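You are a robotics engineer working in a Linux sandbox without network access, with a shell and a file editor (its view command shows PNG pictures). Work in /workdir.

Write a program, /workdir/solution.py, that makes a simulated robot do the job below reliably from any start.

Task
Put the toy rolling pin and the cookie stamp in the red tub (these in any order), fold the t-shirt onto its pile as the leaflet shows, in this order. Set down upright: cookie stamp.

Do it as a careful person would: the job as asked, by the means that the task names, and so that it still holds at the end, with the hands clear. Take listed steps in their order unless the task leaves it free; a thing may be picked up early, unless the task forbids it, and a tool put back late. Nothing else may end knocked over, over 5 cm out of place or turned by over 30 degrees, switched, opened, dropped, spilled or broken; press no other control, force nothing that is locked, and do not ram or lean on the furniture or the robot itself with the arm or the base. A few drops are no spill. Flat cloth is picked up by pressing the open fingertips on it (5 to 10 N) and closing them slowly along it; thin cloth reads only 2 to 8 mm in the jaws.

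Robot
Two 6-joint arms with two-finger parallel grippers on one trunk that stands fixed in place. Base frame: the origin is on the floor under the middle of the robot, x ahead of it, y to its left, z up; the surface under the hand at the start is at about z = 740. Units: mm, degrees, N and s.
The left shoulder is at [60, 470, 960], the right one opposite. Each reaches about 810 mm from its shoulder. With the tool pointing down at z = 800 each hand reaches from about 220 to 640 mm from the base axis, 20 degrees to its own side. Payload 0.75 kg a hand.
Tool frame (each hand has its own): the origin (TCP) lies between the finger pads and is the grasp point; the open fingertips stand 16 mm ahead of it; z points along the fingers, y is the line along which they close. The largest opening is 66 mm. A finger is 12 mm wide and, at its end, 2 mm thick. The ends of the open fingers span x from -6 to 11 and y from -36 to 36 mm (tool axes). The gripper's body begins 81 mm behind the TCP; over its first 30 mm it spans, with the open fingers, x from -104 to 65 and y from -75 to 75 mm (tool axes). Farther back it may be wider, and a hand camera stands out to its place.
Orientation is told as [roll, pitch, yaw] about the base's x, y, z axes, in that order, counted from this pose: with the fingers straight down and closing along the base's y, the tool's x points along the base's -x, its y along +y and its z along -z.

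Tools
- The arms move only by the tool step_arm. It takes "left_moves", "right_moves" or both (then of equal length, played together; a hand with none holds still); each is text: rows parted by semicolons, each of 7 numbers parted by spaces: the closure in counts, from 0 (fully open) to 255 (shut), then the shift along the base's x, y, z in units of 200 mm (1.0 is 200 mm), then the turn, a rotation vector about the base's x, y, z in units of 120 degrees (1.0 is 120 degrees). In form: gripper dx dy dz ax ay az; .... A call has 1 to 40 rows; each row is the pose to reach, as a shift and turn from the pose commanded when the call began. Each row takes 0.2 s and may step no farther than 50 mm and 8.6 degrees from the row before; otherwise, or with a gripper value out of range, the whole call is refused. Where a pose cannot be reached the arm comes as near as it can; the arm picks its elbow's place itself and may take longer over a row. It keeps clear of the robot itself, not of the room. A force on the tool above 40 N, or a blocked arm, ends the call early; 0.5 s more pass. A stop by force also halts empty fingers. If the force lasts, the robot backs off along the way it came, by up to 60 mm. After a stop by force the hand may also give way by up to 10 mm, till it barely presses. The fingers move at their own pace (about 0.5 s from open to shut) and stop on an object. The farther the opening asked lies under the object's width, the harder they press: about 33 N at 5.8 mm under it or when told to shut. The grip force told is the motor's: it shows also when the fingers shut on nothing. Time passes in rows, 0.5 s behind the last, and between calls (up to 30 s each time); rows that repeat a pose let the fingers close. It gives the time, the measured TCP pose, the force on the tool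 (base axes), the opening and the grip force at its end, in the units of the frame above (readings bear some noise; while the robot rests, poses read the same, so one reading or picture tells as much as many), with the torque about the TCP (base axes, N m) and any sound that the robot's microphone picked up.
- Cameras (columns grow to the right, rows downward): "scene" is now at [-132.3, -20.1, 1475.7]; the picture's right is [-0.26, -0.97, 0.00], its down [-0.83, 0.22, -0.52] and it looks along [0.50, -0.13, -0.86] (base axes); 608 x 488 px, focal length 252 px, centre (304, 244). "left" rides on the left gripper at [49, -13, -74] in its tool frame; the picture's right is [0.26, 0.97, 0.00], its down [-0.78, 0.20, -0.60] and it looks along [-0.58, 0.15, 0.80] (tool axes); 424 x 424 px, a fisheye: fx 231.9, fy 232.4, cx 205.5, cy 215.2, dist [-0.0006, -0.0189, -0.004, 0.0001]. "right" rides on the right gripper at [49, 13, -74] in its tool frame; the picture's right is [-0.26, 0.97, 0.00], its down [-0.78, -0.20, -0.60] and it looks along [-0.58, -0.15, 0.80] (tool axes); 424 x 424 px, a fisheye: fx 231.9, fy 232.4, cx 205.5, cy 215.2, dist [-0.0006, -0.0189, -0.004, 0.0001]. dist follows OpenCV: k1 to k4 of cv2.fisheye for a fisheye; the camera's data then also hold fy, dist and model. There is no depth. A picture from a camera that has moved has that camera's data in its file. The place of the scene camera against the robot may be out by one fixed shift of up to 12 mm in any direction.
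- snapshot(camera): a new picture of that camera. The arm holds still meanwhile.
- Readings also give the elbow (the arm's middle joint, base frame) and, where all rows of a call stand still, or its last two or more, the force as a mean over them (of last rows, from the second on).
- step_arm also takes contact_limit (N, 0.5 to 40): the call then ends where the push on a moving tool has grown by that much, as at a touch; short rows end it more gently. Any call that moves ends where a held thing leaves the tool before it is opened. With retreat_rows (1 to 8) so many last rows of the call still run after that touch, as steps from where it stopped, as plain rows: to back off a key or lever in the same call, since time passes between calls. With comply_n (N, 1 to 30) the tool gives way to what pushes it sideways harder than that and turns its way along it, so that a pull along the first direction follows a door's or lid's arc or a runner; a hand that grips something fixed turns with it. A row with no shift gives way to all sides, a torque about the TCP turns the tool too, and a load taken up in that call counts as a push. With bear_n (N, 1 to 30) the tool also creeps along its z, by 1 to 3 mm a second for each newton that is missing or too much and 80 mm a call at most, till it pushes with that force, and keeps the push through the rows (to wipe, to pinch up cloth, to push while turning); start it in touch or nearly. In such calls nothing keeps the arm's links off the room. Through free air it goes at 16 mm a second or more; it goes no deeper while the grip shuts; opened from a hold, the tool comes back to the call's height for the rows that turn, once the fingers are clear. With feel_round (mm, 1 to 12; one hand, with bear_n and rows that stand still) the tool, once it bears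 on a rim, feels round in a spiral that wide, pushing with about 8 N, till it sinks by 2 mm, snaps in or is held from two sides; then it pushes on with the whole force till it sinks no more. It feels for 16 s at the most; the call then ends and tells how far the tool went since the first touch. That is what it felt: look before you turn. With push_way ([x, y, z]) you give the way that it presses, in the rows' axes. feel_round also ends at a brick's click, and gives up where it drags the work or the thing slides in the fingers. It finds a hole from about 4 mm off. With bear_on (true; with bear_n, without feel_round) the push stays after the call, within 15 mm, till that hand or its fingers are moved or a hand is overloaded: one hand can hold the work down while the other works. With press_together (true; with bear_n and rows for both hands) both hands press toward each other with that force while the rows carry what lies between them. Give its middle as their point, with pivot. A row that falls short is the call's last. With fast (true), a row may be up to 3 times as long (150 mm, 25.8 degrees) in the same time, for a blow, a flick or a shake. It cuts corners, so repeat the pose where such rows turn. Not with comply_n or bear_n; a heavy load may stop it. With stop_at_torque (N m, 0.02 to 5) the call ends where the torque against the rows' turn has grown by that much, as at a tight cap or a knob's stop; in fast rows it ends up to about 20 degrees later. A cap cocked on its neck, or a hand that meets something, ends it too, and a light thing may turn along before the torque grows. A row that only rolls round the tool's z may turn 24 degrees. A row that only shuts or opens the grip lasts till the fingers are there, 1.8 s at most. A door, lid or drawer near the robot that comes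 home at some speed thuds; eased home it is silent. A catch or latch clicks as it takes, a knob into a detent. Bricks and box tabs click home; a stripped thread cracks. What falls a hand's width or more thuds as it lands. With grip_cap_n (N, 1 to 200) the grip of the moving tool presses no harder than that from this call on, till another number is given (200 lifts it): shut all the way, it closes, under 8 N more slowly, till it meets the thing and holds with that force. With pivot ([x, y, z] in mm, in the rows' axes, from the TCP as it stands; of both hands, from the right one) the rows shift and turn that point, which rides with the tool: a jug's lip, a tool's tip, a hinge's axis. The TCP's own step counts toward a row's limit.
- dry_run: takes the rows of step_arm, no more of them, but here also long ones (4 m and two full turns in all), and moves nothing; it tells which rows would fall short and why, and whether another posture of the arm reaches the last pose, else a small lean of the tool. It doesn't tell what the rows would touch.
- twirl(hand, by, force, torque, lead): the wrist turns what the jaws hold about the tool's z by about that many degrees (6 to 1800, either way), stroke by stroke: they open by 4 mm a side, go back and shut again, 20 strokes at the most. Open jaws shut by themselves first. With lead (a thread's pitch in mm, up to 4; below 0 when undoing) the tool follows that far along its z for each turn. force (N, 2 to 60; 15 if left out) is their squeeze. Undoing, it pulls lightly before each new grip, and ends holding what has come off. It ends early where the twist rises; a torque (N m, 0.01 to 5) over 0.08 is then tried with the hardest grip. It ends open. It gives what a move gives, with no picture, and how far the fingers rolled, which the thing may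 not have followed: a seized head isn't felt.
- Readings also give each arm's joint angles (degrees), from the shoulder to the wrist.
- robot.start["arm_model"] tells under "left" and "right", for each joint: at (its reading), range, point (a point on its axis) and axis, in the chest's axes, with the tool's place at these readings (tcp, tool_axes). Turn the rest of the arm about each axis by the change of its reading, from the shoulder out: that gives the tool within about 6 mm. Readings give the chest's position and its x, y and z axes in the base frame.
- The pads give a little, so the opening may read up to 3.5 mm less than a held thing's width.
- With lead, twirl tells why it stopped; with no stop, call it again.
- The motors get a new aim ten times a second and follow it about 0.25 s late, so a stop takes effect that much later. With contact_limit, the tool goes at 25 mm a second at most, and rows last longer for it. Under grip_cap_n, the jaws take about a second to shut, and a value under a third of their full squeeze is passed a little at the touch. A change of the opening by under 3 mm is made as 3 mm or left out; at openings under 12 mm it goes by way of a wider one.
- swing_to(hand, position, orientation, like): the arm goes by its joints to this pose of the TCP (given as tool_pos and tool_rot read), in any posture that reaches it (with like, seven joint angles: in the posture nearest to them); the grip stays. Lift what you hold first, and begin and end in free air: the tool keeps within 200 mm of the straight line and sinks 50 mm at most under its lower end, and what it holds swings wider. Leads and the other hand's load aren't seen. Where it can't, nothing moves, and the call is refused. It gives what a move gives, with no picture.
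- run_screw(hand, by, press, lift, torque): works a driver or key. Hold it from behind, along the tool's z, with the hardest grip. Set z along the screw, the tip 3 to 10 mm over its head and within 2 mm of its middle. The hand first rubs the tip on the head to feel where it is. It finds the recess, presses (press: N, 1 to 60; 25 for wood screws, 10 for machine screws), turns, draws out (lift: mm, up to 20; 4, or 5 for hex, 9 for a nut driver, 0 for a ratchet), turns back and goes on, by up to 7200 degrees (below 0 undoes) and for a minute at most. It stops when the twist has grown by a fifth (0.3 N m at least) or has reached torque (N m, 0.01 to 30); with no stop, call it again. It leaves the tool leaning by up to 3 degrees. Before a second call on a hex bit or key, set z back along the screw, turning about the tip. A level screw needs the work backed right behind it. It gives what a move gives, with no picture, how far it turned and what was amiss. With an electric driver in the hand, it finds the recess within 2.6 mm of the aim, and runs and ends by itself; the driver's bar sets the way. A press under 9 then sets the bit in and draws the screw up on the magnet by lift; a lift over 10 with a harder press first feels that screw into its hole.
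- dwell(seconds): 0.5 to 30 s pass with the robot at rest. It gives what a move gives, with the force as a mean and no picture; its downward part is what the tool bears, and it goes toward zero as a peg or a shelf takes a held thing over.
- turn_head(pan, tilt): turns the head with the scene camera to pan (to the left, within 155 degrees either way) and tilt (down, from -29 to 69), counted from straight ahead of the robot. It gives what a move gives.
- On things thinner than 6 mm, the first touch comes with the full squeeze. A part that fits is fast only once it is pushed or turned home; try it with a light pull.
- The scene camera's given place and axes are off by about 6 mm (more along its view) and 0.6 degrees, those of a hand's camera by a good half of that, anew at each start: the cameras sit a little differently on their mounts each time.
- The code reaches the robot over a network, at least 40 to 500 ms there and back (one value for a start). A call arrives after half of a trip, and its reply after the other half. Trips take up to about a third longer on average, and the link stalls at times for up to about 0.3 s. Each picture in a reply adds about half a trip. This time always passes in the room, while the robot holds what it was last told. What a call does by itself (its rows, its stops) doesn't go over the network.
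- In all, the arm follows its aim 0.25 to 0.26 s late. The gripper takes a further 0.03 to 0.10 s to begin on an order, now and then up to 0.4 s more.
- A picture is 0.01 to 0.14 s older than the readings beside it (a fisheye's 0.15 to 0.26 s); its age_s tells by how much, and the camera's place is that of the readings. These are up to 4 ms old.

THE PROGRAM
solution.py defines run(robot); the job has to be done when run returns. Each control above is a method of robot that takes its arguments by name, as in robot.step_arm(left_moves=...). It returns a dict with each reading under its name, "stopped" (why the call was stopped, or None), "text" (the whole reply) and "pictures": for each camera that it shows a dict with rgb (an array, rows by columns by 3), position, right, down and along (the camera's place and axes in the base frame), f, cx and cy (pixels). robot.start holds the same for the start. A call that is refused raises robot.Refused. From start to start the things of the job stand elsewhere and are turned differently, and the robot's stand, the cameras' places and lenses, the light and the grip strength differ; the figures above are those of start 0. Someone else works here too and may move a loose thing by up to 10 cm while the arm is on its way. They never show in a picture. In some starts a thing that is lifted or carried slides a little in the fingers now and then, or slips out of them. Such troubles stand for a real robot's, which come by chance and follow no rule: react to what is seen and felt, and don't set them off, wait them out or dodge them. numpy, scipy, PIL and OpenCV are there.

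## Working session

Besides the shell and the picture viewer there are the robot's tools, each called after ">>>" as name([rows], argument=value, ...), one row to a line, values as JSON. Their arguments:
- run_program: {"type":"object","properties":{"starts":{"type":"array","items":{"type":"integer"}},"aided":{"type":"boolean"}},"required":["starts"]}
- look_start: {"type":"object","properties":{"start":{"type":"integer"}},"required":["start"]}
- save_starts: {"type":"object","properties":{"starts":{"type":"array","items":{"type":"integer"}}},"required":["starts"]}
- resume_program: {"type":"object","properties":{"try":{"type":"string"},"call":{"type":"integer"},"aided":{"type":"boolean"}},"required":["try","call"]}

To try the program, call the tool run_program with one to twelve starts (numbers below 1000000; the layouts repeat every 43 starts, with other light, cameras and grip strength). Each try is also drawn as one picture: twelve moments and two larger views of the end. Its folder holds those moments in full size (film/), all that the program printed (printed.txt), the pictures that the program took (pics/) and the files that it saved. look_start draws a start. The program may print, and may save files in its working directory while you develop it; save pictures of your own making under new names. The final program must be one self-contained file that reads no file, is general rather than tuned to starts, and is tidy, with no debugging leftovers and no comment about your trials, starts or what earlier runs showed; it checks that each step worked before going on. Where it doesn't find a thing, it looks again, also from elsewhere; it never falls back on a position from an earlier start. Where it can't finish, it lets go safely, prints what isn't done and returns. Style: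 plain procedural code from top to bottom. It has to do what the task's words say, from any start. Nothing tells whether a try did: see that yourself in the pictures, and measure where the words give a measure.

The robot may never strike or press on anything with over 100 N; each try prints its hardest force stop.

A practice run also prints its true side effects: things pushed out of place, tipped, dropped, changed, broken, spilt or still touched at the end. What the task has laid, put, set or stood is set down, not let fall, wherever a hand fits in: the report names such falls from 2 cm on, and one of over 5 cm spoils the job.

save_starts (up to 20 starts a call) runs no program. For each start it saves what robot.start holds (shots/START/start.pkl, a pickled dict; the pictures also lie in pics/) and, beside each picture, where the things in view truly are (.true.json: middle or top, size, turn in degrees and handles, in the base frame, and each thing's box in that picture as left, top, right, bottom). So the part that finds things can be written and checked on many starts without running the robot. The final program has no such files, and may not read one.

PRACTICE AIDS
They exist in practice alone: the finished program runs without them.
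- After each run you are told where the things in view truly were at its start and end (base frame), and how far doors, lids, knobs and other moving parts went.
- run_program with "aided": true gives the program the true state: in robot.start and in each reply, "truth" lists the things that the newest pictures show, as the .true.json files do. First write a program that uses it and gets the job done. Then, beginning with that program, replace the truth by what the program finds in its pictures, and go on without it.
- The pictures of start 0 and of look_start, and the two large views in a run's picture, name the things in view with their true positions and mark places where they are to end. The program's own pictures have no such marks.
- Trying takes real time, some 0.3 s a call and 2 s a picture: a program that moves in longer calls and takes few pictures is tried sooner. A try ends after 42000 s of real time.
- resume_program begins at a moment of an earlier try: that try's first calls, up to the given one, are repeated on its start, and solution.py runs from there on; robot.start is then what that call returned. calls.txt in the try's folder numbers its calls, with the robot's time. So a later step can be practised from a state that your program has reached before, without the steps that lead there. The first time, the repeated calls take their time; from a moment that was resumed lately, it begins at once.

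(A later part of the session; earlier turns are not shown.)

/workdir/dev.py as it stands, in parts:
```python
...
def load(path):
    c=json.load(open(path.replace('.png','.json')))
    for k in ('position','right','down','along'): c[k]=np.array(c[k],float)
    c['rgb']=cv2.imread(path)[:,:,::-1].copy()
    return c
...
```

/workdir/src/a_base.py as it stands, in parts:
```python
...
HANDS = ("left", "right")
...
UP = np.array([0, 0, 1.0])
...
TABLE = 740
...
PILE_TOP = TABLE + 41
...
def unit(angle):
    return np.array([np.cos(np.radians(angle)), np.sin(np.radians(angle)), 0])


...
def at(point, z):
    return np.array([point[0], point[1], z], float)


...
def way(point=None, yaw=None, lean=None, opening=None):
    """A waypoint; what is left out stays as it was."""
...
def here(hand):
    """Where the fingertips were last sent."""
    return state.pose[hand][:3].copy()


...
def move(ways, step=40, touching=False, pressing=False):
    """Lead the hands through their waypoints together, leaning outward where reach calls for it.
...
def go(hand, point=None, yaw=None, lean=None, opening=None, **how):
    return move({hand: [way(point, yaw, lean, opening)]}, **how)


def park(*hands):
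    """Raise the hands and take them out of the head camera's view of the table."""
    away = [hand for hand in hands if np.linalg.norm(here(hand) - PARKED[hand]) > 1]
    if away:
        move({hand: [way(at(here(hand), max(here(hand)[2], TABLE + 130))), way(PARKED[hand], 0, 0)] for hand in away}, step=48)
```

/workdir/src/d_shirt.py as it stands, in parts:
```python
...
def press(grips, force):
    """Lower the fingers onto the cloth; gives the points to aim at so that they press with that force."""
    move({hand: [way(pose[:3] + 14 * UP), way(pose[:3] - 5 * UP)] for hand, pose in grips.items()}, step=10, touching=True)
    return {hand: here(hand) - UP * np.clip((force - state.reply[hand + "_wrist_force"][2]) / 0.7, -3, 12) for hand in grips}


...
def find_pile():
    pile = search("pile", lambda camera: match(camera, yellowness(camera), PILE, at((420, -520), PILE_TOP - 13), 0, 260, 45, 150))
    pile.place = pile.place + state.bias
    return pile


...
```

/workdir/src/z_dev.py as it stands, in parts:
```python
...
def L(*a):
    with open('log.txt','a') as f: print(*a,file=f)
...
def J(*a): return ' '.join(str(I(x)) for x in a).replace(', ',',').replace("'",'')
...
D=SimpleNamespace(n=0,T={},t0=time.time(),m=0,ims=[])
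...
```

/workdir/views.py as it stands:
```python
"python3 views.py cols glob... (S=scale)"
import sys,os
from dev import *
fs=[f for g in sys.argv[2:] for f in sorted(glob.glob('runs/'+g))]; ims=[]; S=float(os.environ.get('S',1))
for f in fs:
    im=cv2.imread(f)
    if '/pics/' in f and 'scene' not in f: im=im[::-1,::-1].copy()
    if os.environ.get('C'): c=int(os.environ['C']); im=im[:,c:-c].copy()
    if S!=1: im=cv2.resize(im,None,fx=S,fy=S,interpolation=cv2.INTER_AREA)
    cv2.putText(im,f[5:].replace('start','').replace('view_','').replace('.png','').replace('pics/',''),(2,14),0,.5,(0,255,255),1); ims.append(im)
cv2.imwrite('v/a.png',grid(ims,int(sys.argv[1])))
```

>>> run_program(starts=[0,1,3,9,10,11,13,15,16,19,21,26], aided=true)

```text
start 0: the program ran to its end; ended at 141 s after 73 calls; force stops 0; side effects: none; picture: runs/027_start0/film.png
truly, at the start (base frame, mm): toy rolling pin middle [337.0, 117.0, 756.0], turned -70.0 degrees; kid tub top [505.0, 110.0, 744.0], turned -90.0 degrees; cookie stamp middle [446.0, -34.0, 771.0], turned -109.0 degrees; teal t-shirt middle [505.0, -239.0, 742.0], its own corners (two of the hem, then the upper outer ends) [[287.0, -107.0, 742.0], [314.0, -407.0, 743.0], [626.0, -460.0, 743.0], [586.0, -1.0, 743.0]], the middle of its top edge [684.0, -224.0, 742.0], 100% lying open; red tub middle [505.0, 110.0, 762.0], turned -90.0 degrees; hexagon cake middle [345.0, 510.0, 758.0], turned -90.0 degrees
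truly, at the end (base frame, mm): toy rolling pin middle [508.0, 98.0, 760.0], turned 6.0 degrees; kid tub top [505.0, 110.0, 744.0], turned -90.0 degrees; cookie stamp middle [440.0, 127.0, 775.0], turned -99.0 degrees; teal t-shirt middle [424.0, -113.0, 753.0], its own corners (two of the hem, then the upper outer ends) [[525.0, -70.0, 749.0], [495.0, -183.0, 744.0], [476.0, -114.0, 747.0], [469.0, -136.0, 756.0]], the middle of its top edge [523.0, -100.0, 743.0], 31% lying open; hexagon cake middle [345.0, 510.0, 758.0], turned -90.0 degrees; folded yellow t-shirt middle [425.0, -575.0, 770.0], turned -74.0 degrees; folded pink t-shirt middle [429.0, -565.0, 750.0], turned -77.0 degrees; hexagon cake middle [345.0, 600.0, 758.0], turned -90.0 degrees; birthday candle middle [474.0, 570.0, 775.0], turned -90.0 degrees; jam tart middle [365.0, -815.0, 750.0], turned -90.0 degrees; birthday candle middle [474.0, 620.0, 775.0], turned -90.0 degrees; low wooden block middle [450.0, 620.0, 753.0], turned -90.0 degrees; chocolate brownie middle [455.0, -815.0, 751.0], turned -95.0 degrees; honey bun middle [365.0, -900.0, 752.0], turned -90.0 degrees; cake square middle [455.0, -900.0, 752.0], turned -86.0 degrees

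start 1: the program ran to its end; ended at 152 s after 84 calls; force stops 0; side effects: none; picture: runs/027_start1/film.png
truly, at the start (base frame, mm): toy rolling pin middle [272.0, 189.0, 756.0], turned -98.0 degrees; kid tub top [455.0, 260.0, 744.0], turned -90.0 degrees; cookie stamp middle [387.0, 145.0, 771.0], turned -105.0 degrees; teal t-shirt middle [455.0, -90.0, 742.0], its own corners (two of the hem, then the upper outer ends) [[237.0, 43.0, 742.0], [264.0, -257.0, 743.0], [576.0, -310.0, 743.0], [536.0, 149.0, 743.0]], the middle of its top edge [634.0, -74.0, 742.0], 100% lying open; red tub middle [455.0, 260.0, 762.0], turned -90.0 degrees
truly, at the end (base frame, mm): toy rolling pin middle [458.0, 245.0, 760.0], turned 6.0 degrees; kid tub top [455.0, 258.0, 744.0], turned -90.0 degrees; cookie stamp middle [394.0, 282.0, 775.0], turned -91.0 degrees; teal t-shirt middle [390.0, -469.0, 795.0], its own corners (two of the hem, then the upper outer ends) [[416.0, -431.0, 797.0], [413.0, -514.0, 785.0], [493.0, -474.0, 751.0], [441.0, -500.0, 801.0]], the middle of its top edge [468.0, -446.0, 783.0], 25% lying open; jam tart middle [315.0, -665.0, 750.0], turned -90.0 degrees; chocolate brownie middle [405.0, -665.0, 751.0], turned -95.0 degrees; honey bun middle [315.0, -750.0, 752.0], turned -90.0 degrees; folded yellow t-shirt middle [383.0, -456.0, 770.0], turned -81.0 degrees; cake square middle [405.0, -750.0, 752.0], turned -86.0 degrees; folded pink t-shirt middle [388.0, -447.0, 750.0], turned -83.0 degrees; hexagon cake middle [295.0, 660.0, 758.0], turned -90.0 degrees; red tub middle [455.0, 258.0, 762.0], turned -90.0 degrees; white pastry box inner wall middle [390.0, -852.0, 741.0], turned to 0.0 degrees (shut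 90.0, open 0.0); white pastry box wall top middle [390.0, -879.0, 741.0], turned to -0.0 degrees (shut 90.0, open 0.0); white pastry box right front ear middle [284.0, -906.0, 741.0], turned to -0.0 degrees (shut 90.0, open 0.0); birthday candle middle [424.0, 720.0, 775.0], turned -90.0 degrees
truly, parts that move: white pastry box inner wall turns from 90 (shut) to 0 (open) degrees: 0 at the start, 0 to 0 on the way, 0 at the end; white pastry box wall top turns from 90 (shut) to 0 (open) degrees: -0 at the start, -0 to -0 on the way, -0 at the end; white pastry box right front ear turns from 90 (shut) to 0 (open) degrees: -0 at the start, -0 to -0 on the way, -0 at the end; white pastry box front wall turns from 90 (shut) to 0 (open) degrees: -0 at the start, -0 to -0 on the way, -0 at the end

start 3: the program ran to its end; ended at 72 s after 44 calls; force stops 0; side effects: none; picture: runs/027_start3/film.png
truly, at the start (base frame, mm): toy rolling pin middle [371.0, 156.0, 756.0], turned 79.0 degrees; kid tub top [555.0, 160.0, 744.0], turned -90.0 degrees; cookie stamp middle [440.0, -7.0, 771.0], turned -114.0 degrees; teal t-shirt middle [555.0, -190.0, 742.0], its own corners (two of the hem, then the upper outer ends) [[337.0, -57.0, 742.0], [364.0, -357.0, 743.0], [676.0, -410.0, 743.0], [636.0, 49.0, 743.0]], the middle of its top edge [734.0, -174.0, 742.0], 100% lying open; red tub middle [555.0, 160.0, 762.0], turned -90.0 degrees
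truly, at the end (base frame, mm): toy rolling pin middle [557.0, 127.0, 760.0], turned -178.0 degrees; kid tub top [560.0, 154.0, 744.0], turned -88.0 degrees; cookie stamp middle [608.0, 167.0, 775.0], turned -81.0 degrees; teal t-shirt middle [555.0, -190.0, 742.0], its own corners (two of the hem, then the upper outer ends) [[337.0, -57.0, 742.0], [364.0, -357.0, 743.0], [676.0, -410.0, 743.0], [636.0, 49.0, 743.0]], the middle of its top edge [734.0, -174.0, 742.0], 100% lying open; hexagon cake middle [395.0, 560.0, 758.0], turned -90.0 degrees; folded yellow t-shirt middle [469.0, -518.0, 770.0], turned -108.0 degrees; jam tart middle [415.0, -765.0, 750.0], turned -90.0 degrees; folded pink t-shirt middle [472.0, -515.0, 750.0], turned -111.0 degrees; hexagon cake middle [395.0, 650.0, 758.0], turned -90.0 degrees; chocolate brownie middle [505.0, -765.0, 751.0], turned -95.0 degrees; honey bun middle [415.0, -850.0, 752.0], turned -90.0 degrees; birthday candle middle [524.0, 620.0, 775.0], turned -90.0 degrees; cake square middle [505.0, -850.0, 752.0], turned -86.0 degrees; low wooden block middle [500.0, 670.0, 753.0], turned -90.0 degrees; birthday candle middle [524.0, 670.0, 775.0], turned -90.0 degrees
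TROUBLE the cookie stamp is not to be seen

start 9: the program ran to its end; ended at 121 s after 67 calls; force stops 0; side effects: none; picture: runs/027_start9/film.png
truly, at the start (base frame, mm): toy rolling pin middle [283.0, 204.0, 756.0], turned -87.0 degrees; kid tub top [455.0, 260.0, 744.0], turned -90.0 degrees; cookie stamp middle [396.0, 107.0, 771.0], turned -99.0 degrees; teal t-shirt middle [455.0, -90.0, 742.0], its own corners (two of the hem, then the upper outer ends) [[237.0, 43.0, 742.0], [264.0, -257.0, 743.0], [576.0, -310.0, 743.0], [536.0, 149.0, 743.0]], the middle of its top edge [634.0, -74.0, 742.0], 100% lying open; red tub middle [455.0, 260.0, 762.0], turned -90.0 degrees
truly, at the end (base frame, mm): toy rolling pin middle [462.0, 247.0, 760.0], turned 4.0 degrees; kid tub top [455.0, 260.0, 744.0], turned -90.0 degrees; cookie stamp middle [398.0, 277.0, 775.0], turned -83.0 degrees; teal t-shirt middle [419.0, -112.0, 754.0], its own corners (two of the hem, then the upper outer ends) [[497.0, -49.0, 742.0], [501.0, -182.0, 744.0], [438.0, -83.0, 745.0], [487.0, -143.0, 752.0]], the middle of its top edge [521.0, -142.0, 743.0], 29% lying open; jam tart middle [315.0, -665.0, 750.0], turned -90.0 degrees; chocolate brownie middle [405.0, -665.0, 751.0], turned -95.0 degrees; honey bun middle [315.0, -750.0, 752.0], turned -90.0 degrees; cake square middle [405.0, -750.0, 752.0], turned -86.0 degrees; folded yellow t-shirt middle [363.0, -420.0, 770.0], turned -97.0 degrees; folded pink t-shirt middle [368.0, -416.0, 750.0], turned -99.0 degrees; hexagon cake middle [295.0, 660.0, 758.0], turned -90.0 degrees; red tub middle [455.0, 260.0, 762.0], turned -90.0 degrees; white pastry box inner wall middle [390.0,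 -852.0, 741.0], turned to 0.0 degrees (shut 90.0, open 0.0); t-shirt leaflet middle [629.0, -558.0, 873.0], turned -89.0 degrees; white pastry box wall top middle [390.0, -879.0, 741.0], turned to -0.0 degrees (shut 90.0, open 0.0); white pastry box right front ear middle [284.0, -906.0, 741.0], turned to -0.0 degrees (shut 90.0, open 0.0)
truly, parts that move: white pastry box inner wall turns from 90 (shut) to 0 (open) degrees: 0 at the start, 0 to 0 on the way, 0 at the end; white pastry box wall top turns from 90 (shut) to 0 (open) degrees: -0 at the start, -0 to -0 on the way, -0 at the end; white pastry box right front ear turns from 90 (shut) to 0 (open) degrees: -0 at the start, -0 to -0 on the way, -0 at the end; white pastry box front wall turns from 90 (shut) to 0 (open) degrees: -0 at the start, -0 to -0 on the way, -0 at the end

start 10: the program ran to its end; ended at 159 s after 87 calls; force stops 0; side effects: none; picture: runs/027_start10/film.png
truly, at the start (base frame, mm): toy rolling pin middle [327.0, 166.0, 756.0], turned 119.0 degrees; kid tub top [505.0, 160.0, 744.0], turned -90.0 degrees; cookie stamp middle [368.0, 19.0, 771.0], turned -51.0 degrees; teal t-shirt middle [505.0, -190.0, 742.0], its own corners (two of the hem, then the upper outer ends) [[287.0, -57.0, 742.0], [314.0, -357.0, 743.0], [626.0, -410.0, 743.0], [586.0, 49.0, 743.0]], the middle of its top edge [684.0, -174.0, 742.0], 100% lying open; red tub middle [505.0, 160.0, 762.0], turned -90.0 degrees
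truly, at the end (base frame, mm): toy rolling pin middle [511.0, 150.0, 760.0], turned -176.0 degrees; kid tub top [505.0, 160.0, 744.0], turned -90.0 degrees; cookie stamp middle [445.0, 179.0, 775.0], turned -33.0 degrees; teal t-shirt middle [440.0, -595.0, 789.0], its own corners (two of the hem, then the upper outer ends) [[436.0, -585.0, 791.0], [458.0, -653.0, 782.0], [556.0, -598.0, 741.0], [511.0, -584.0, 786.0]], the middle of its top edge [527.0, -567.0, 753.0], 31% lying open; folded yellow t-shirt middle [414.0, -588.0, 770.0], turned -89.0 degrees; hexagon cake middle [345.0, 560.0, 758.0], turned -90.0 degrees; folded pink t-shirt middle [420.0, -583.0, 750.0], turned -91.0 degrees; jam tart middle [365.0, -765.0, 750.0], turned -90.0 degrees; chocolate brownie middle [455.0, -765.0, 751.0], turned -95.0 degrees; hexagon cake middle [345.0, 650.0, 758.0], turned -90.0 degrees; honey bun middle [365.0, -850.0, 752.0], turned -90.0 degrees; cake square middle [455.0, -850.0, 752.0], turned -86.0 degrees; low wooden block middle [450.0, 670.0, 753.0], turned -90.0 degrees; red tub middle [505.0, 160.0, 762.0], turned -90.0 degrees; white pastry box inner wall middle [440.0, -952.0, 741.0], turned to 0.0 degrees (shut 90.0, open 0.0); t-shirt leaflet middle [706.0, -704.0, 873.0], turned -86.0 degrees
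truly, parts that move: white pastry box inner wall turns from 90 (shut) to 0 (open) degrees: 0 at the start, 0 to 0 on the way, 0 at the end; white pastry box front wall turns from 90 (shut) to 0 (open) degrees: -0 at the start, -0 to -0 on the way, -0 at the end; white pastry box wall top turns from 90 (shut) to 0 (open) degrees: -0 at the start, -0 to -0 on the way, -0 at the end

start 11: the program ran to its end; ended at 158 s after 85 calls; force stops 0; side effects: none; picture: runs/027_start11/film.png
truly, at the start (base frame, mm): toy rolling pin middle [354.0, 167.0, 756.0], turned -96.0 degrees; kid tub top [555.0, 160.0, 744.0], turned -90.0 degrees; cookie stamp middle [430.0, 37.0, 771.0], turned -104.0 degrees; teal t-shirt middle [555.0, -189.0, 742.0], its own corners (two of the hem, then the upper outer ends) [[337.0, -57.0, 742.0], [364.0, -357.0, 743.0], [676.0, -410.0, 743.0], [635.0, 49.0, 743.0]], the middle of its top edge [734.0, -174.0, 742.0], 100% lying open; red tub middle [555.0, 160.0, 762.0], turned -90.0 degrees
truly, at the end (base frame, mm): toy rolling pin middle [558.0, 148.0, 760.0], turned 4.0 degrees; kid tub top [555.0, 160.0, 744.0], turned -90.0 degrees; cookie stamp middle [489.0, 175.0, 775.0], turned -90.0 degrees; teal t-shirt middle [477.0, -567.0, 793.0], its own corners (two of the hem, then the upper outer ends) [[475.0, -529.0, 784.0], [482.0, -636.0, 782.0], [566.0, -609.0, 742.0], [552.0, -529.0, 772.0]], the middle of its top edge [559.0, -578.0, 763.0], 28% lying open; folded yellow t-shirt middle [454.0, -583.0, 770.0], turned -85.0 degrees; hexagon cake middle [395.0, 560.0, 758.0], turned -90.0 degrees; folded pink t-shirt middle [460.0, -576.0, 750.0], turned -88.0 degrees; jam tart middle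 [415.0, -765.0, 750.0], turned -90.0 degrees; hexagon cake middle [395.0, 650.0, 758.0], turned -90.0 degrees; chocolate brownie middle [505.0, -765.0, 751.0], turned -95.0 degrees; honey bun middle [415.0, -850.0, 752.0], turned -90.0 degrees; birthday candle middle [524.0, 620.0, 775.0], turned -90.0 degrees; cake square middle [505.0, -850.0, 752.0], turned -86.0 degrees; birthday candle middle [524.0, 670.0, 775.0], turned -90.0 degrees; low wooden block middle [500.0, 670.0, 753.0], turned -90.0 degrees; t-shirt leaflet middle [705.0, -652.0, 873.0], turned -90.0 degrees
truly, parts that move: white pastry box inner wall turns from 90 (shut) to 0 (open) degrees: 0 at the start, 0 to 0 on the way, 0 at the end

start 13: the program ran to its end; ended at 161 s after 87 calls; force stops 0; side effects: none; picture: runs/027_start13/film.png
truly, at the start (base frame, mm): toy rolling pin middle [327.0, 151.0, 756.0], turned 67.0 degrees; kid tub top [505.0, 110.0, 744.0], turned -90.0 degrees; cookie stamp middle [442.0, -51.0, 771.0], turned -58.0 degrees; teal t-shirt middle [505.0, -239.0, 742.0], its own corners (two of the hem, then the upper outer ends) [[287.0, -107.0, 742.0], [314.0, -407.0, 743.0], [626.0, -460.0, 743.0], [586.0, -1.0, 743.0]], the middle of its top edge [684.0, -224.0, 742.0], 100% lying open; red tub middle [505.0, 110.0, 762.0], turned -90.0 degrees; folded yellow t-shirt middle [399.0, -598.0, 770.0], turned -88.0 degrees; folded pink t-shirt middle [405.0, -593.0, 750.0], turned -91.0 degrees
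truly, at the end (base frame, mm): toy rolling pin middle [495.0, 89.0, 760.0], turned -171.0 degrees; kid tub top [502.0, 101.0, 744.0], turned -89.0 degrees; cookie stamp middle [428.0, 112.0, 775.0], turned -48.0 degrees; teal t-shirt middle [433.0, -613.0, 791.0], its own corners (two of the hem, then the upper outer ends) [[428.0, -536.0, 797.0], [448.0, -612.0, 782.0], [520.0, -564.0, 741.0], [516.0, -546.0, 773.0]], the middle of its top edge [506.0, -658.0, 768.0], 29% lying open; folded yellow t-shirt middle [399.0, -598.0, 770.0], turned -88.0 degrees; hexagon cake middle [345.0, 510.0, 758.0], turned -90.0 degrees; folded pink t-shirt middle [405.0, -593.0, 750.0], turned -91.0 degrees; hexagon cake middle [345.0, 600.0, 758.0], turned -90.0 degrees; jam tart middle [365.0, -815.0, 750.0], turned -90.0 degrees; low wooden block middle [450.0, 620.0, 753.0], turned -90.0 degrees; chocolate brownie middle [455.0, -815.0, 751.0], turned -95.0 degrees; honey bun middle [365.0, -900.0, 752.0], turned -90.0 degrees; cake square middle [455.0, -900.0, 752.0], turned -86.0 degrees; t-shirt leaflet middle [683.0, -751.0, 873.0], turned -82.0 degrees
truly, parts that move: white pastry box inner wall turns from 90 (shut) to 0 (open) degrees: 0 at the start, 0 to 0 on the way, 0 at the end; white pastry box wall top turns from 90 (shut) to 0 (open) degrees: -0 at the start, -0 to -0 on the way, -0 at the end

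start 15: the program ran to its end; ended at 165 s after 82 calls; force stops 0; side effects: none; picture: runs/027_start15/film.png
truly, at the start (base frame, mm): toy rolling pin middle [323.0, 146.0, 756.0], turned -106.0 degrees; kid tub top [505.0, 210.0, 744.0], turned -90.0 degrees; cookie stamp middle [461.0, 61.0, 771.0], turned -70.0 degrees; teal t-shirt middle [505.0, -140.0, 742.0], its own corners (two of the hem, then the upper outer ends) [[287.0, -7.0, 742.0], [314.0, -307.0, 743.0], [626.0, -360.0, 743.0], [586.0, 99.0, 743.0]], the middle of its top edge [684.0, -124.0, 742.0], 100% lying open; red tub middle [505.0, 210.0, 762.0], turned -90.0 degrees; folded yellow t-shirt middle [399.0, -442.0, 770.0], turned -89.0 degrees; folded pink t-shirt middle [405.0, -437.0, 750.0], turned -91.0 degrees
truly, at the end (base frame, mm): toy rolling pin middle [509.0, 189.0, 760.0], turned 5.0 degrees; kid tub top [506.0, 204.0, 744.0], turned -89.0 degrees; cookie stamp middle [441.0, 216.0, 775.0], turned -58.0 degrees; teal t-shirt middle [433.0, -433.0, 793.0], its own corners (two of the hem, then the upper outer ends) [[470.0, -345.0, 765.0], [442.0, -447.0, 782.0], [518.0, -518.0, 741.0], [501.0, -397.0, 776.0]], the middle of its top edge [508.0, -435.0, 778.0], 26% lying open; jam tart middle [365.0, -715.0, 750.0], turned -90.0 degrees; hexagon cake middle [345.0, 610.0, 758.0], turned -90.0 degrees; folded yellow t-shirt middle [399.0, -442.0, 770.0], turned -89.0 degrees; chocolate brownie middle [455.0, -715.0, 751.0], turned -95.0 degrees; honey bun middle [365.0, -800.0, 752.0], turned -90.0 degrees; folded pink t-shirt middle [405.0, -437.0, 750.0], turned -91.0 degrees; cake square middle [455.0, -800.0, 752.0], turned -86.0 degrees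; hexagon cake middle [345.0, 700.0, 758.0], turned -90.0 degrees; birthday candle middle [474.0, 670.0, 775.0], turned -90.0 degrees; birthday candle middle [474.0, 720.0, 775.0], turned -90.0 degrees; red tub middle [506.0, 204.0, 762.0], turned -89.0 degrees; low wooden block middle [450.0, 720.0, 753.0], turned -90.0 degrees
truly, parts that move: white pastry box inner wall turns from 90 (shut) to 0 (open) degrees: 0 at the start, 0 to 0 on the way, 0 at the end; white pastry box right front ear turns from 90 (shut) to 0 (open) degrees: -0 at the start, -0 to -0 on the way, -0 at the end; white pastry box wall top turns from 90 (shut) to 0 (open) degrees: -0 at the start, -0 to -0 on the way, -0 at the end; white pastry box front wall turns from 90 (shut) to 0 (open) degrees: -0 at the start, -0 to -0 on the way, -0 at the end

start 16: the program ran to its end; ended at 192 s after 100 calls; force stops 0; side effects: none; picture: runs/027_start16/film.png
truly, at the start (base frame, mm): toy rolling pin middle [282.0, 118.0, 756.0], turned -81.0 degrees; kid tub top [455.0, 160.0, 744.0], turned -90.0 degrees; cookie stamp middle [383.0, 33.0, 771.0], turned -99.0 degrees; teal t-shirt middle [455.0, -190.0, 742.0], its own corners (two of the hem, then the upper outer ends) [[237.0, -57.0, 742.0], [264.0, -357.0, 743.0], [576.0, -410.0, 743.0], [536.0, 49.0, 743.0]], the middle of its top edge [634.0, -174.0, 742.0], 100% lying open; red tub middle [455.0, 160.0, 762.0], turned -90.0 degrees
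truly, at the end (base frame, mm): toy rolling pin middle [456.0, 140.0, 760.0], turned 5.0 degrees; kid tub top [456.0, 152.0, 744.0], turned -90.0 degrees; cookie stamp middle [389.0, 167.0, 775.0], turned -89.0 degrees; teal t-shirt middle [396.0, -565.0, 791.0], its own corners (two of the hem, then the upper outer ends) [[460.0, -530.0, 787.0], [419.0, -596.0, 782.0], [487.0, -655.0, 741.0], [421.0, -562.0, 797.0]], the middle of its top edge [473.0, -570.0, 782.0], 28% lying open; folded yellow t-shirt middle [383.0, -550.0, 770.0], turned -118.0 degrees; hexagon cake middle [295.0, 560.0, 758.0], turned -90.0 degrees; folded pink t-shirt middle [385.0, -547.0, 750.0], turned -120.0 degrees; jam tart middle [315.0, -765.0, 750.0], turned -90.0 degrees; chocolate brownie middle [405.0, -765.0, 751.0], turned -95.0 degrees; hexagon cake middle [295.0, 650.0, 758.0], turned -90.0 degrees; honey bun middle [315.0, -850.0, 752.0], turned -90.0 degrees; low wooden block middle [400.0, 670.0, 753.0], turned -90.0 degrees; cake square middle [405.0, -850.0, 752.0], turned -86.0 degrees; t-shirt leaflet middle [647.0, -669.0, 873.0], turned -84.0 degrees; red tub middle [456.0, 152.0, 762.0], turned -90.0 degrees; white pastry box inner wall middle [390.0, -952.0, 741.0], turned to 0.0 degrees (shut 90.0, open 0.0)
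truly, parts that move: white pastry box inner wall turns from 90 (shut) to 0 (open) degrees: 0 at the start, 0 to 0 on the way, 0 at the end; white pastry box wall top turns from 90 (shut) to 0 (open) degrees: -0 at the start, -0 to -0 on the way, -0 at the end

start 19: the program ran to its end; ended at 154 s after 77 calls; force stops 0; side effects: kid tee is still touched; picture: runs/027_start19/film.png
truly, at the start (base frame, mm): toy rolling pin middle [284.0, 159.0, 756.0], turned -68.0 degrees; kid tub top [455.0, 160.0, 744.0], turned -90.0 degrees; cookie stamp middle [306.0, -7.0, 771.0], turned -73.0 degrees; teal t-shirt middle [455.0, -190.0, 742.0], its own corners (two of the hem, then the upper outer ends) [[237.0, -57.0, 742.0], [264.0, -357.0, 743.0], [576.0, -410.0, 743.0], [536.0, 49.0, 743.0]], the middle of its top edge [634.0, -174.0, 742.0], 100% lying open; red tub middle [455.0, 160.0, 762.0], turned -90.0 degrees
truly, at the end (base frame, mm): toy rolling pin middle [460.0, 153.0, 760.0], turned 4.0 degrees; kid tub top [455.0, 160.0, 744.0], turned -90.0 degrees; cookie stamp middle [392.0, 179.0, 775.0], turned -52.0 degrees; teal t-shirt middle [473.0, -106.0, 747.0], its own corners (two of the hem, then the upper outer ends) [[283.0, -68.0, 742.0], [279.0, -151.0, 742.0], [545.0, -40.0, 741.0], [575.0, -154.0, 747.0]], the middle of its top edge [641.0, -111.0, 742.0], 49% lying open; red tub middle [455.0, 160.0, 762.0], turned -90.0 degrees; folded pink t-shirt middle [386.0, -541.0, 750.0], turned -69.0 degrees; folded yellow t-shirt middle [384.0, -552.0, 770.0], turned -67.0 degrees
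truly, parts that move: white pastry box inner wall turns from 90 (shut) to 0 (open) degrees: 0 at the start, 0 to 0 on the way, 0 at the end; white pastry box wall top turns from 90 (shut) to 0 (open) degrees: -0 at the start, -0 to -0 on the way, -0 at the end
TROUBLE the t-shirt could not be pinched

start 21: the program ran to its end; ended at 178 s after 87 calls; force stops 0; side effects: none; picture: runs/027_start21/film.png
truly, at the start (base frame, mm): toy rolling pin middle [382.0, 135.0, 756.0], turned -76.0 degrees; kid tub top [555.0, 110.0, 744.0], turned -90.0 degrees; cookie stamp middle [438.0, 4.0, 771.0], turned -82.0 degrees; teal t-shirt middle [555.0, -239.0, 742.0], its own corners (two of the hem, then the upper outer ends) [[337.0, -107.0, 742.0], [364.0, -407.0, 743.0], [676.0, -460.0, 743.0], [636.0, -1.0, 743.0]], the middle of its top edge [734.0, -224.0, 742.0], 100% lying open; red tub middle [555.0, 110.0, 762.0], turned -90.0 degrees
truly, at the end (base frame, mm): toy rolling pin middle [570.0, 99.0, 760.0], turned 4.0 degrees; kid tub top [555.0, 110.0, 744.0], turned -90.0 degrees; cookie stamp middle [500.0, 132.0, 775.0], turned -69.0 degrees; teal t-shirt middle [533.0, -581.0, 796.0], its own corners (two of the hem, then the upper outer ends) [[586.0, -521.0, 742.0], [557.0, -582.0, 782.0], [568.0, -693.0, 744.0], [614.0, -594.0, 761.0]], the middle of its top edge [595.0, -614.0, 795.0], 25% lying open; hexagon cake middle [395.0, 510.0, 758.0], turned -90.0 degrees; folded yellow t-shirt middle [495.0, -591.0, 770.0], turned -112.0 degrees; hexagon cake middle [395.0, 600.0, 758.0], turned -90.0 degrees; folded pink t-shirt middle [498.0, -588.0, 750.0], turned -115.0 degrees; jam tart middle [415.0, -815.0,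 750.0], turned -90.0 degrees; birthday candle middle [524.0, 570.0, 775.0], turned -90.0 degrees; low wooden block middle [500.0, 620.0, 753.0], turned -90.0 degrees; chocolate brownie middle [505.0, -815.0, 751.0], turned -95.0 degrees; honey bun middle [415.0, -900.0, 752.0], turned -90.0 degrees; cake square middle [505.0, -900.0, 752.0], turned -86.0 degrees
truly, parts that move: white pastry box inner wall turns from 90 (shut) to 0 (open) degrees: 0 at the start, 0 to 0 on the way, 0 at the end

start 26: the program ran to its end; ended at 99 s after 53 calls; force stops 0; side effects: kid tee is still touched; picture: runs/027_start26/film.png
truly, at the start (base frame, mm): toy rolling pin middle [313.0, 90.0, 756.0], turned -92.0 degrees; kid tub top [505.0, 210.0, 744.0], turned -90.0 degrees; cookie stamp middle [445.0, 102.0, 771.0], turned -78.0 degrees; teal t-shirt middle [505.0, -140.0, 742.0], its own corners (two of the hem, then the upper outer ends) [[287.0, -7.0, 742.0], [314.0, -307.0, 743.0], [626.0, -360.0, 743.0], [586.0, 99.0, 743.0]], the middle of its top edge [684.0, -124.0, 742.0], 100% lying open; red tub middle [505.0, 210.0, 762.0], turned -90.0 degrees
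truly, at the end (base frame, mm): toy rolling pin middle [517.0, 196.0, 760.0], turned 4.0 degrees; kid tub top [505.0, 210.0, 744.0], turned -90.0 degrees; cookie stamp middle [446.0, 232.0, 775.0], turned -66.0 degrees; teal t-shirt middle [325.0, -74.0, 848.0], its own corners (two of the hem, then the upper outer ends) [[273.0, -41.0, 1035.0], [271.0, 6.0, 878.0], [366.0, -235.0, 741.0], [295.0, -84.0, 773.0]], the middle of its top edge [428.0, -20.0, 742.0], 32% lying open; red tub middle [505.0, 210.0, 762.0], turned -90.0 degrees
truly, parts that move: white pastry box inner wall turns from 90 (shut) to 0 (open) degrees: 0 at the start, 0 to 0 on the way, 0 at the end; white pastry box right front ear turns from 90 (shut) to 0 (open) degrees: -0 at the start, -0 to -0 on the way, -0 at the end; white pastry box wall top turns from 90 (shut) to 0 (open) degrees: -0 at the start, -0 to -0 on the way, -0 at the end; white pastry box front wall turns from 90 (shut) to 0 (open) degrees: -0 at the start, -0 to -0 on the way, -0 at the end
TROUBLE the t-shirt did not stay in the fingers
```

```bash
cd /workdir; for d in runs/027_start*; do echo "${d#runs/027_start} $(grep JOB $d/log.txt) $(grep -E 'N (half|packet)' $d/log.txt | cut -c5-22| tr '\n' ' ') $(grep -E '^  T' $d/log.txt | awk '{printf "%s:%s ",$2,$5}') $(grep -E 'pinch<' $d/log.txt | awk '{printf "%s ",$12}')"; done; python3 views.py 7 '027_start*/view_[34].png' '027_start*/view_hang.png'
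```

```text
0 JOB V4(inset=42,rl=42) half -2 165 389 [4  1:764 4:782  3.5 4.2 7.0 6.4 
1 JOB V2(True,rev=198,wm=60,past=8) half -1 149 378 [4  1:764 4:830 5:825  4.7 2.2 40.3 3.4 6.8 5.0 
10 JOB V2(True,wm=60) half -2 151 396 [4  1:770 4:823 5:815  5.0 4.0 5.5 6.2 
11 JOB V2(False,wm=64,past=22) half -1 166 392 [4  1:763 4:824 5:820  4.1 3.7 4.8 
13 JOB V2(True,rev=198) half -1 149 393 [4  1:770 4:834 5:826  3.5 3.7 5.1 3.9 
15 JOB V2(False) half -2 159 400 [4  1:765 4:827 5:821  4.0 0.7 39.8 3.8 3.1 
16 JOB V1(w4=66,in4=22,fast=40) half -1 147 404 [4 packet -92 183 214  1:767 3:776 4:824 5:821  4.5 3.8 7.3 6.1 8.8 
19 JOB V2(True) half 1 161 380 [44  1:763  4.3 3.4 0.0 2.8 43.8 0.0 43.9 0.0 43.8 
21 JOB V2(False,rev=198,wm=56,past=22) half 0 170 399 [50  1:764 4:835 5:828  3.4 4.2 2.7 
26 JOB V1()   2.4 40.4 3.2 1.2 40.4 1.6 
3 JOB V1(inset=36,rl=38,rev=198)   
9 JOB V4(fast=45,taut=6) half -2 150 404 [4  1:766 4:778  4.3 3.5 5.1 5.5 
```

View /workdir/v/a.png

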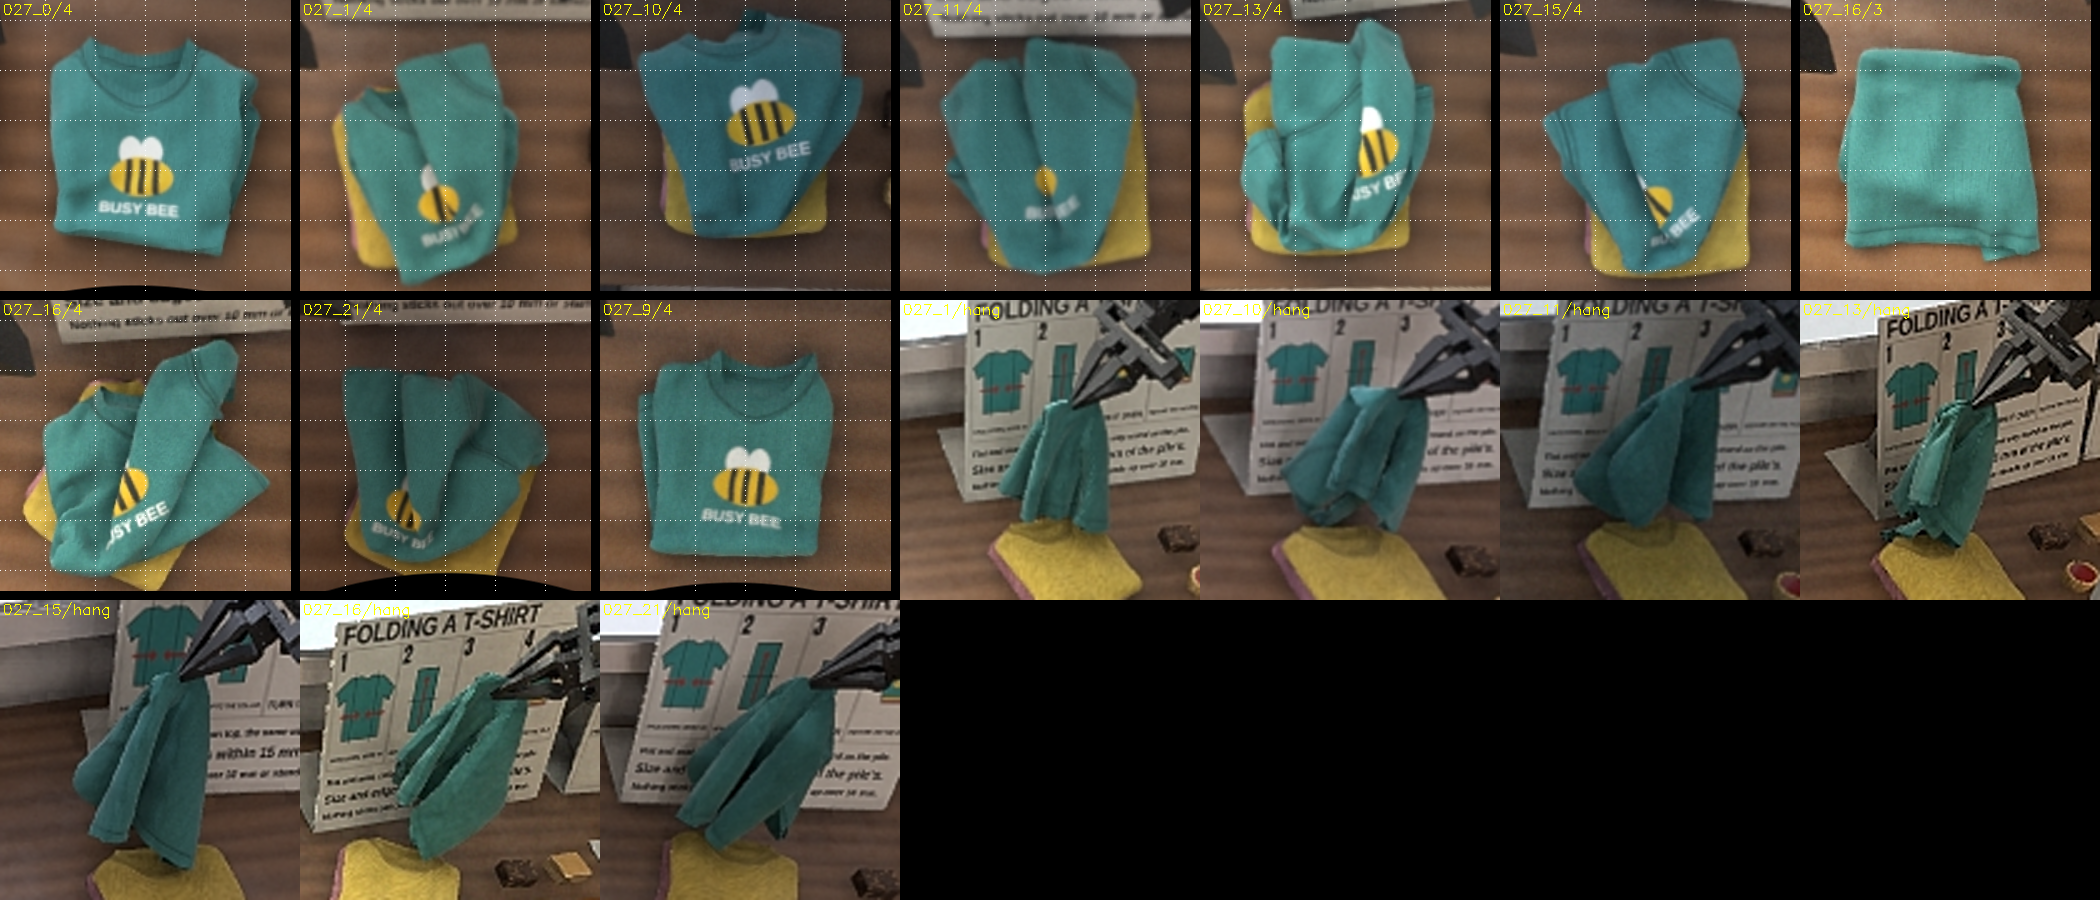

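```bash
cd /workdir; cat > q/a <<'EOF'
def tr(tag):
    park(*HANDS); p=find_pile(); L('  P',tag,J(p.place,p.yaw),*[J(t['middle'],t['turn_deg'] if 'turn_deg' in t else [v for k,v in t.items() if 'turn' in k][0]+90) for n,t in sorted(D.T.items()) if n.startswith('folded')]); return p
p=tr('0'); L(D.T['folded yellow t-shirt'])
def topdrag(p,shift,dyaw,F):
    g={'right':way(at(p.place,PILE_TOP+2),p.yaw+90,0,66)}
    move({'right':[g['right']+np.r_[z*UP,0,0,0,0] for z in (80,30)]}); low=press(g,F)['right']
    move({'right':[way(low),way(low+shift,p.yaw+90+dyaw)]},step=14,pressing=True); go('right',here('right')+60*UP)
def sidepush(p,sgn,s,off,dyaw,e,lean):
    n=unit(p.yaw+90*sgn); t=unit(p.yaw); ws=[]
    c0=at(p.place,TABLE+8)
    move({'right':[way(c0-125*n+e*t+z*UP,p.yaw+90*sgn,lean*n,66) for z in (120,30,0)]},step=30)
    for k in np.linspace(0,1,5):
        y=p.yaw+k*dyaw; n2=unit(y+90*sgn); ws.append(way(c0+k*s*unit(p.yaw+90*sgn+off)-90*n2+e*unit(y),y+90*sgn,lean*n2))
    move({'right':ws},step=14); move({'right':[way(here('right')-25*n2),way(here('right')-25*n2+110*UP)]})
topdrag(p,np.array([-20,100,0]),20,6); p=tr('top +(-20,100) 20')
sidepush(p,-1,100,0,-20,40,30); p=tr('side back 100 -20')
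sidepush(p,1,100,15,0,20,15); p=tr('side out off15')
sidepush(p,-1,100,-15,0,20,30); p=tr('side back off-15')
sidepush(p,1,100,15,30,55,15); p=tr('side out off15 +30')
topdrag(p,np.array([20,-100,0]),-30,4); p=tr('top (20,-100) -30')
EOF
sed -n 1,200p runs/027_start3/log.txt | grep -E -A3 "close_on" | cut -c1-150 | head -24;  grep -E "look_in_tub" runs/027_start3/log.txt | grep " M" | cut -c1-100; grep -E -B3 -A1 "pinch<" runs/027_start26/log.txt | cut -c1-150 | head -32
```

```text
#10 18 [15] close_on<pick l [448,-18,774,-52,8,-10] e [-1,0,-2] F [-9,11,2] w 27.4 q [52,59,0,46,-1,62,0] 
#11 20 [18] set_in_tub<put_toys_in_tub l [494,172,830,-34,11,-7] e [1,1,-3] F [8,-6,-2] w 28.1 q [34,34,0,84,-1,50,1] 
  M7 #12 <genexpr><set_in_tub [562,156,785] -4 d [4,2] fit 0.88
  M8 #12 <genexpr><set_in_tub [562,156,785] -4 d [4,2] fit 0.88
--
#25 44 [42] close_on<pick l [375,144,747,-103,-3,-13] e [-1,-1,-3] F [-2,2,4] w 30.6 q [41,35,0,101,17,39,-75] 
#26 48 [46] set_in_tub<put_toys_in_tub l [561,139,825,2,13,1] e [1,0,0] F [-10,6,-1] w 30.6 q [36,51,0,52,-9,67,41] 
  M15 #27 <genexpr><set_in_tub [567,156,785] -3 d [9,2] fit 0.76
  M16 #27 <genexpr><set_in_tub [568,156,785] -3 d [10,2] fit 0.76
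  M2 #4 look_in_tub<put_toys_in_tub [558,154,785] -2 d [9,-5] fit 0.93
  M3 #4 look_in_tub<put_toys_in_tub [438,218,775] -2 d [-56,45] fit 0.31
  M4 #4 look_in_tub<put_toys_in_tub [510,82,760] 14 d [-52,-57] fit 0.24
  M10 #19 look_in_tub<put_toys_in_tub [558,154,785] -2 d [9,-5] fit 0.93
  M11 #19 look_in_tub<put_toys_in_tub [499,171,775] -2 d [5,-1] fit 0.83
  M12 #19 look_in_tub<put_toys_in_tub [523,179,760] 18 d [-38,40] fit 0.28
  M18 #34 look_in_tub<put_toys_in_tub [562,150,785] 1 d [9,-4] fit 0.93
  M19 #34 look_in_tub<put_toys_in_tub [544,127,775] 1 d [46,-38] fit 0.41
  M20 #34 look_in_tub<put_toys_in_tub [560,124,760] 0 d [-6,-12] fit 0.83
#37 67 [64] hover<fold_sides_in l [307,-67,770,6,0,0] e [-3,3,1] F [-6,14,0] w 40.8 q [65,63,0,38,0,80,70] 
  M22 #38 hover<fold_sides_in [314,-82,745] 1 d [7,-15] fit 0.93
#39 69 [77] press<pinch l [314,-82,737,6,2,-5] e [0,-3,5] F [7,-16,1] w 37.6 q [65,67,0,36,0,72,71] 
#40 71 [122] pinch<fold_sides_in l [314,-82,731,6,2,-5] e [1,-6,13] F [-2,3,-1] w 2.4 q [65,67,0,36,0,71,71] 
#41 73 [146] pinch<fold_sides_in l [314,-82,762,6,2,-5] e [-1,-2,-2] F [4,-7,-4] w 40.4 q [65,65,0,35,0,75,71] 
#42 74 [154] press<pinch l [314,-82,737,6,2,-5] e [-2,1,4] F [0,0,10] w 40.8 q [65,66,0,37,0,72,71] 
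#43 77 [198] pinch<fold_sides_in l [314,-82,740,6,2,-5] e [0,-1,1] F [1,-2,8] w 3.2 q [65,66,0,37,0,72,71] 
#44 79 [233] carry<fold_sides_in l [280,-88,756,6,9,-23] e [1,2,-2] F [5,-10,-4] w 2.4 q [68,48,0,76,1,32,73] 
--
#46 84 [306] hover<fold_sides_in r [618,-36,813,38,30,23] e [-4,-2,-7] F [-10,-9,1] w 39.2 q [38,58,0,49,-1,36,1] 
  M24 #47 hover<fold_sides_in [604,-27,745] -7 d [-14,10] fit 0.93
#48 87 [340] press<pinch r [604,-27,742,38,30,23] e [4,1,8] F [-11,-10,5] w 39.2 q [39,65,0,48,-3,30,4] 
#49 89 [370] pinch<fold_sides_in r [604,-27,741,38,30,23] e [5,5,7] F [-8,-6,4] w 1.2 q [40,65,0,47,-2,30,3] 
#50 91 [390] pinch<fold_sides_in r [604,-27,767,38,30,23] e [5,0,3] F [10,9,-5] w 40.4 q [39,62,0,49,-2,31,3] 
#51 92 [404] press<pinch r [604,-27,742,38,30,23] e [0,1,8] F [-9,-9,5] w 40.4 q [40,64,0,50,-3,28,4] 
#52 94 [439] pinch<fold_sides_in r [604,-27,737,38,30,23] e [1,7,11] F [1,1,6] w 1.6 q [40,64,0,49,-3,27,4] 
#53 99 [482] carry<fold_sides_in l [290,-65,1077,-5,9,-23] e [1,-2,-1] F [6,-15,5] w 2.4 q [66,32,0,40,2,84,62] 
```

>>> run_program(starts=[11], aided=true)

```text
start 11: the program ran to its end; ended at 3 s after 2 calls; force stops 0; side effects: none; picture: runs/028_start11/film.png
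truly, at the start (base frame, mm): toy rolling pin middle [354.0, 167.0, 756.0], turned -96.0 degrees; kid tub top [555.0, 160.0, 744.0], turned -90.0 degrees; cookie stamp middle [430.0, 37.0, 771.0], turned -104.0 degrees; teal t-shirt middle [555.0, -189.0, 742.0], its own corners (two of the hem, then the upper outer ends) [[337.0, -57.0, 742.0], [364.0, -357.0, 743.0], [676.0, -410.0, 743.0], [635.0, 49.0, 743.0]], the middle of its top edge [734.0, -174.0, 742.0], 100% lying open; red tub middle [555.0, 160.0, 762.0], turned -90.0 degrees
truly, at the end (base frame, mm): toy rolling pin middle [354.0, 167.0, 756.0], turned -96.0 degrees; kid tub top [555.0, 160.0, 744.0], turned -90.0 degrees; cookie stamp middle [430.0, 37.0, 771.0], turned -104.0 degrees; teal t-shirt middle [555.0, -189.0, 742.0], its own corners (two of the hem, then the upper outer ends) [[337.0, -57.0, 742.0], [364.0, -357.0, 743.0], [676.0, -410.0, 743.0], [635.0, 49.0, 743.0]], the middle of its top edge [734.0, -174.0, 742.0], 100% lying open; folded yellow t-shirt middle [454.0, -583.0, 770.0], turned -85.0 degrees; hexagon cake middle [395.0, 560.0, 758.0], turned -90.0 degrees; folded pink t-shirt middle [460.0, -576.0, 750.0], turned -88.0 degrees; jam tart middle [415.0, -765.0, 750.0], turned -90.0 degrees; hexagon cake middle [395.0, 650.0, 758.0], turned -90.0 degrees; chocolate brownie middle [505.0, -765.0, 751.0], turned -95.0 degrees; honey bun middle [415.0, -850.0, 752.0], turned -90.0 degrees; low wooden block middle [500.0, 670.0, 753.0], turned -90.0 degrees; cake square middle [505.0, -850.0, 752.0], turned -86.0 degrees; t-shirt leaflet middle [705.0, -652.0, 873.0], turned -90.0 degrees; red tub middle [555.0, 160.0, 762.0], turned -90.0 degrees
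Traceback (most recent call last):
  File "solution.py", line 904, in run
    try: exec(code,globals())
         ~~~~^^^^^^^^^^^^^^^^
  File "<string>", line 3, in <module>
  File "<string>", line 2, in tr
KeyError: 'middle'
```

```bash
cd /workdir; grep -E "^  P|^\{|TROUBLE|!|topdrag|sidepush" runs/028_start11/log.txt | grep -v "^def\|^top\|^side" | cut -c1-260
```

```text
TROUBLE Traceback (most recent call last):
```

```bash
cd /workdir; python3 - <<'EOF'
import json,re
t=[x for x in json.load(open('shots/13/pics/000_scene.true.json'))['things'] if 'yellow' in x['name']]; print(t)
s=open('runs/028_start11/log.txt').read(); code=s[s.index('JOB ')+4:s.index('\n#1') if '\n#1' in s else s.index('TROUBLE')]
code=code[:code.index("p=tr('top (20,-100) -30')")]+"p=tr('top (20,-100) -30')\n"
a=code.index("*[J(t['middle']"); b=code.index("; return p")
code=code[:a]+"*[J(*[v for k,v in t.items() if k not in ('name','size','box') and 'size' not in k and 'box' not in k and not isinstance(v,(str,dict))]) for n,t in sorted(D.T.items()) if n.startswith('folded')])"+code[b:]
open('q/a','w').write(code); print(code[:420])
EOF
ls q; tail -c 300 solution.py | head -3
```

```text
[{'name': 'folded yellow t-shirt', 'centre': [399.0, -598.0, 770.0], 'size': [180.0, 199.0, 20.0], 'yaw': -88.0, 'tilt': 0, 'foot_top_z': [760.0, 781.0], 'box': [393, 180, 452, 221]}]
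def tr(tag):
    park(*HANDS); p=find_pile(); L('  P',tag,J(p.place,p.yaw),*[J(*[v for k,v in t.items() if k not in ('name','size','box') and 'size' not in k and 'box' not in k and not isinstance(v,(str,dict))]) for n,t in sorted(D.T.items()) if n.startswith('folded')]); return p
p=tr('0'); L(D.T['folded yellow t-shirt'])
def topdrag(p,shift,dyaw,F):
    g={'right':way(at(p.place,PILE_TOP+2),p.yaw+90,0,66)}
    move(
a
r x in pixels(c,here('right')-90*UP)]; im=cv2.resize(np.pad(im,((70,70),(70,70),(0,0)))[v:v+140,u:u+140],(300,300),interpolation=cv2.INTER_CUBIC)
        else: im=cv2.resize(im[::-1,::-1],(300,300),interpolation=cv2.INTER_AREA)
        ims.append(im)
```

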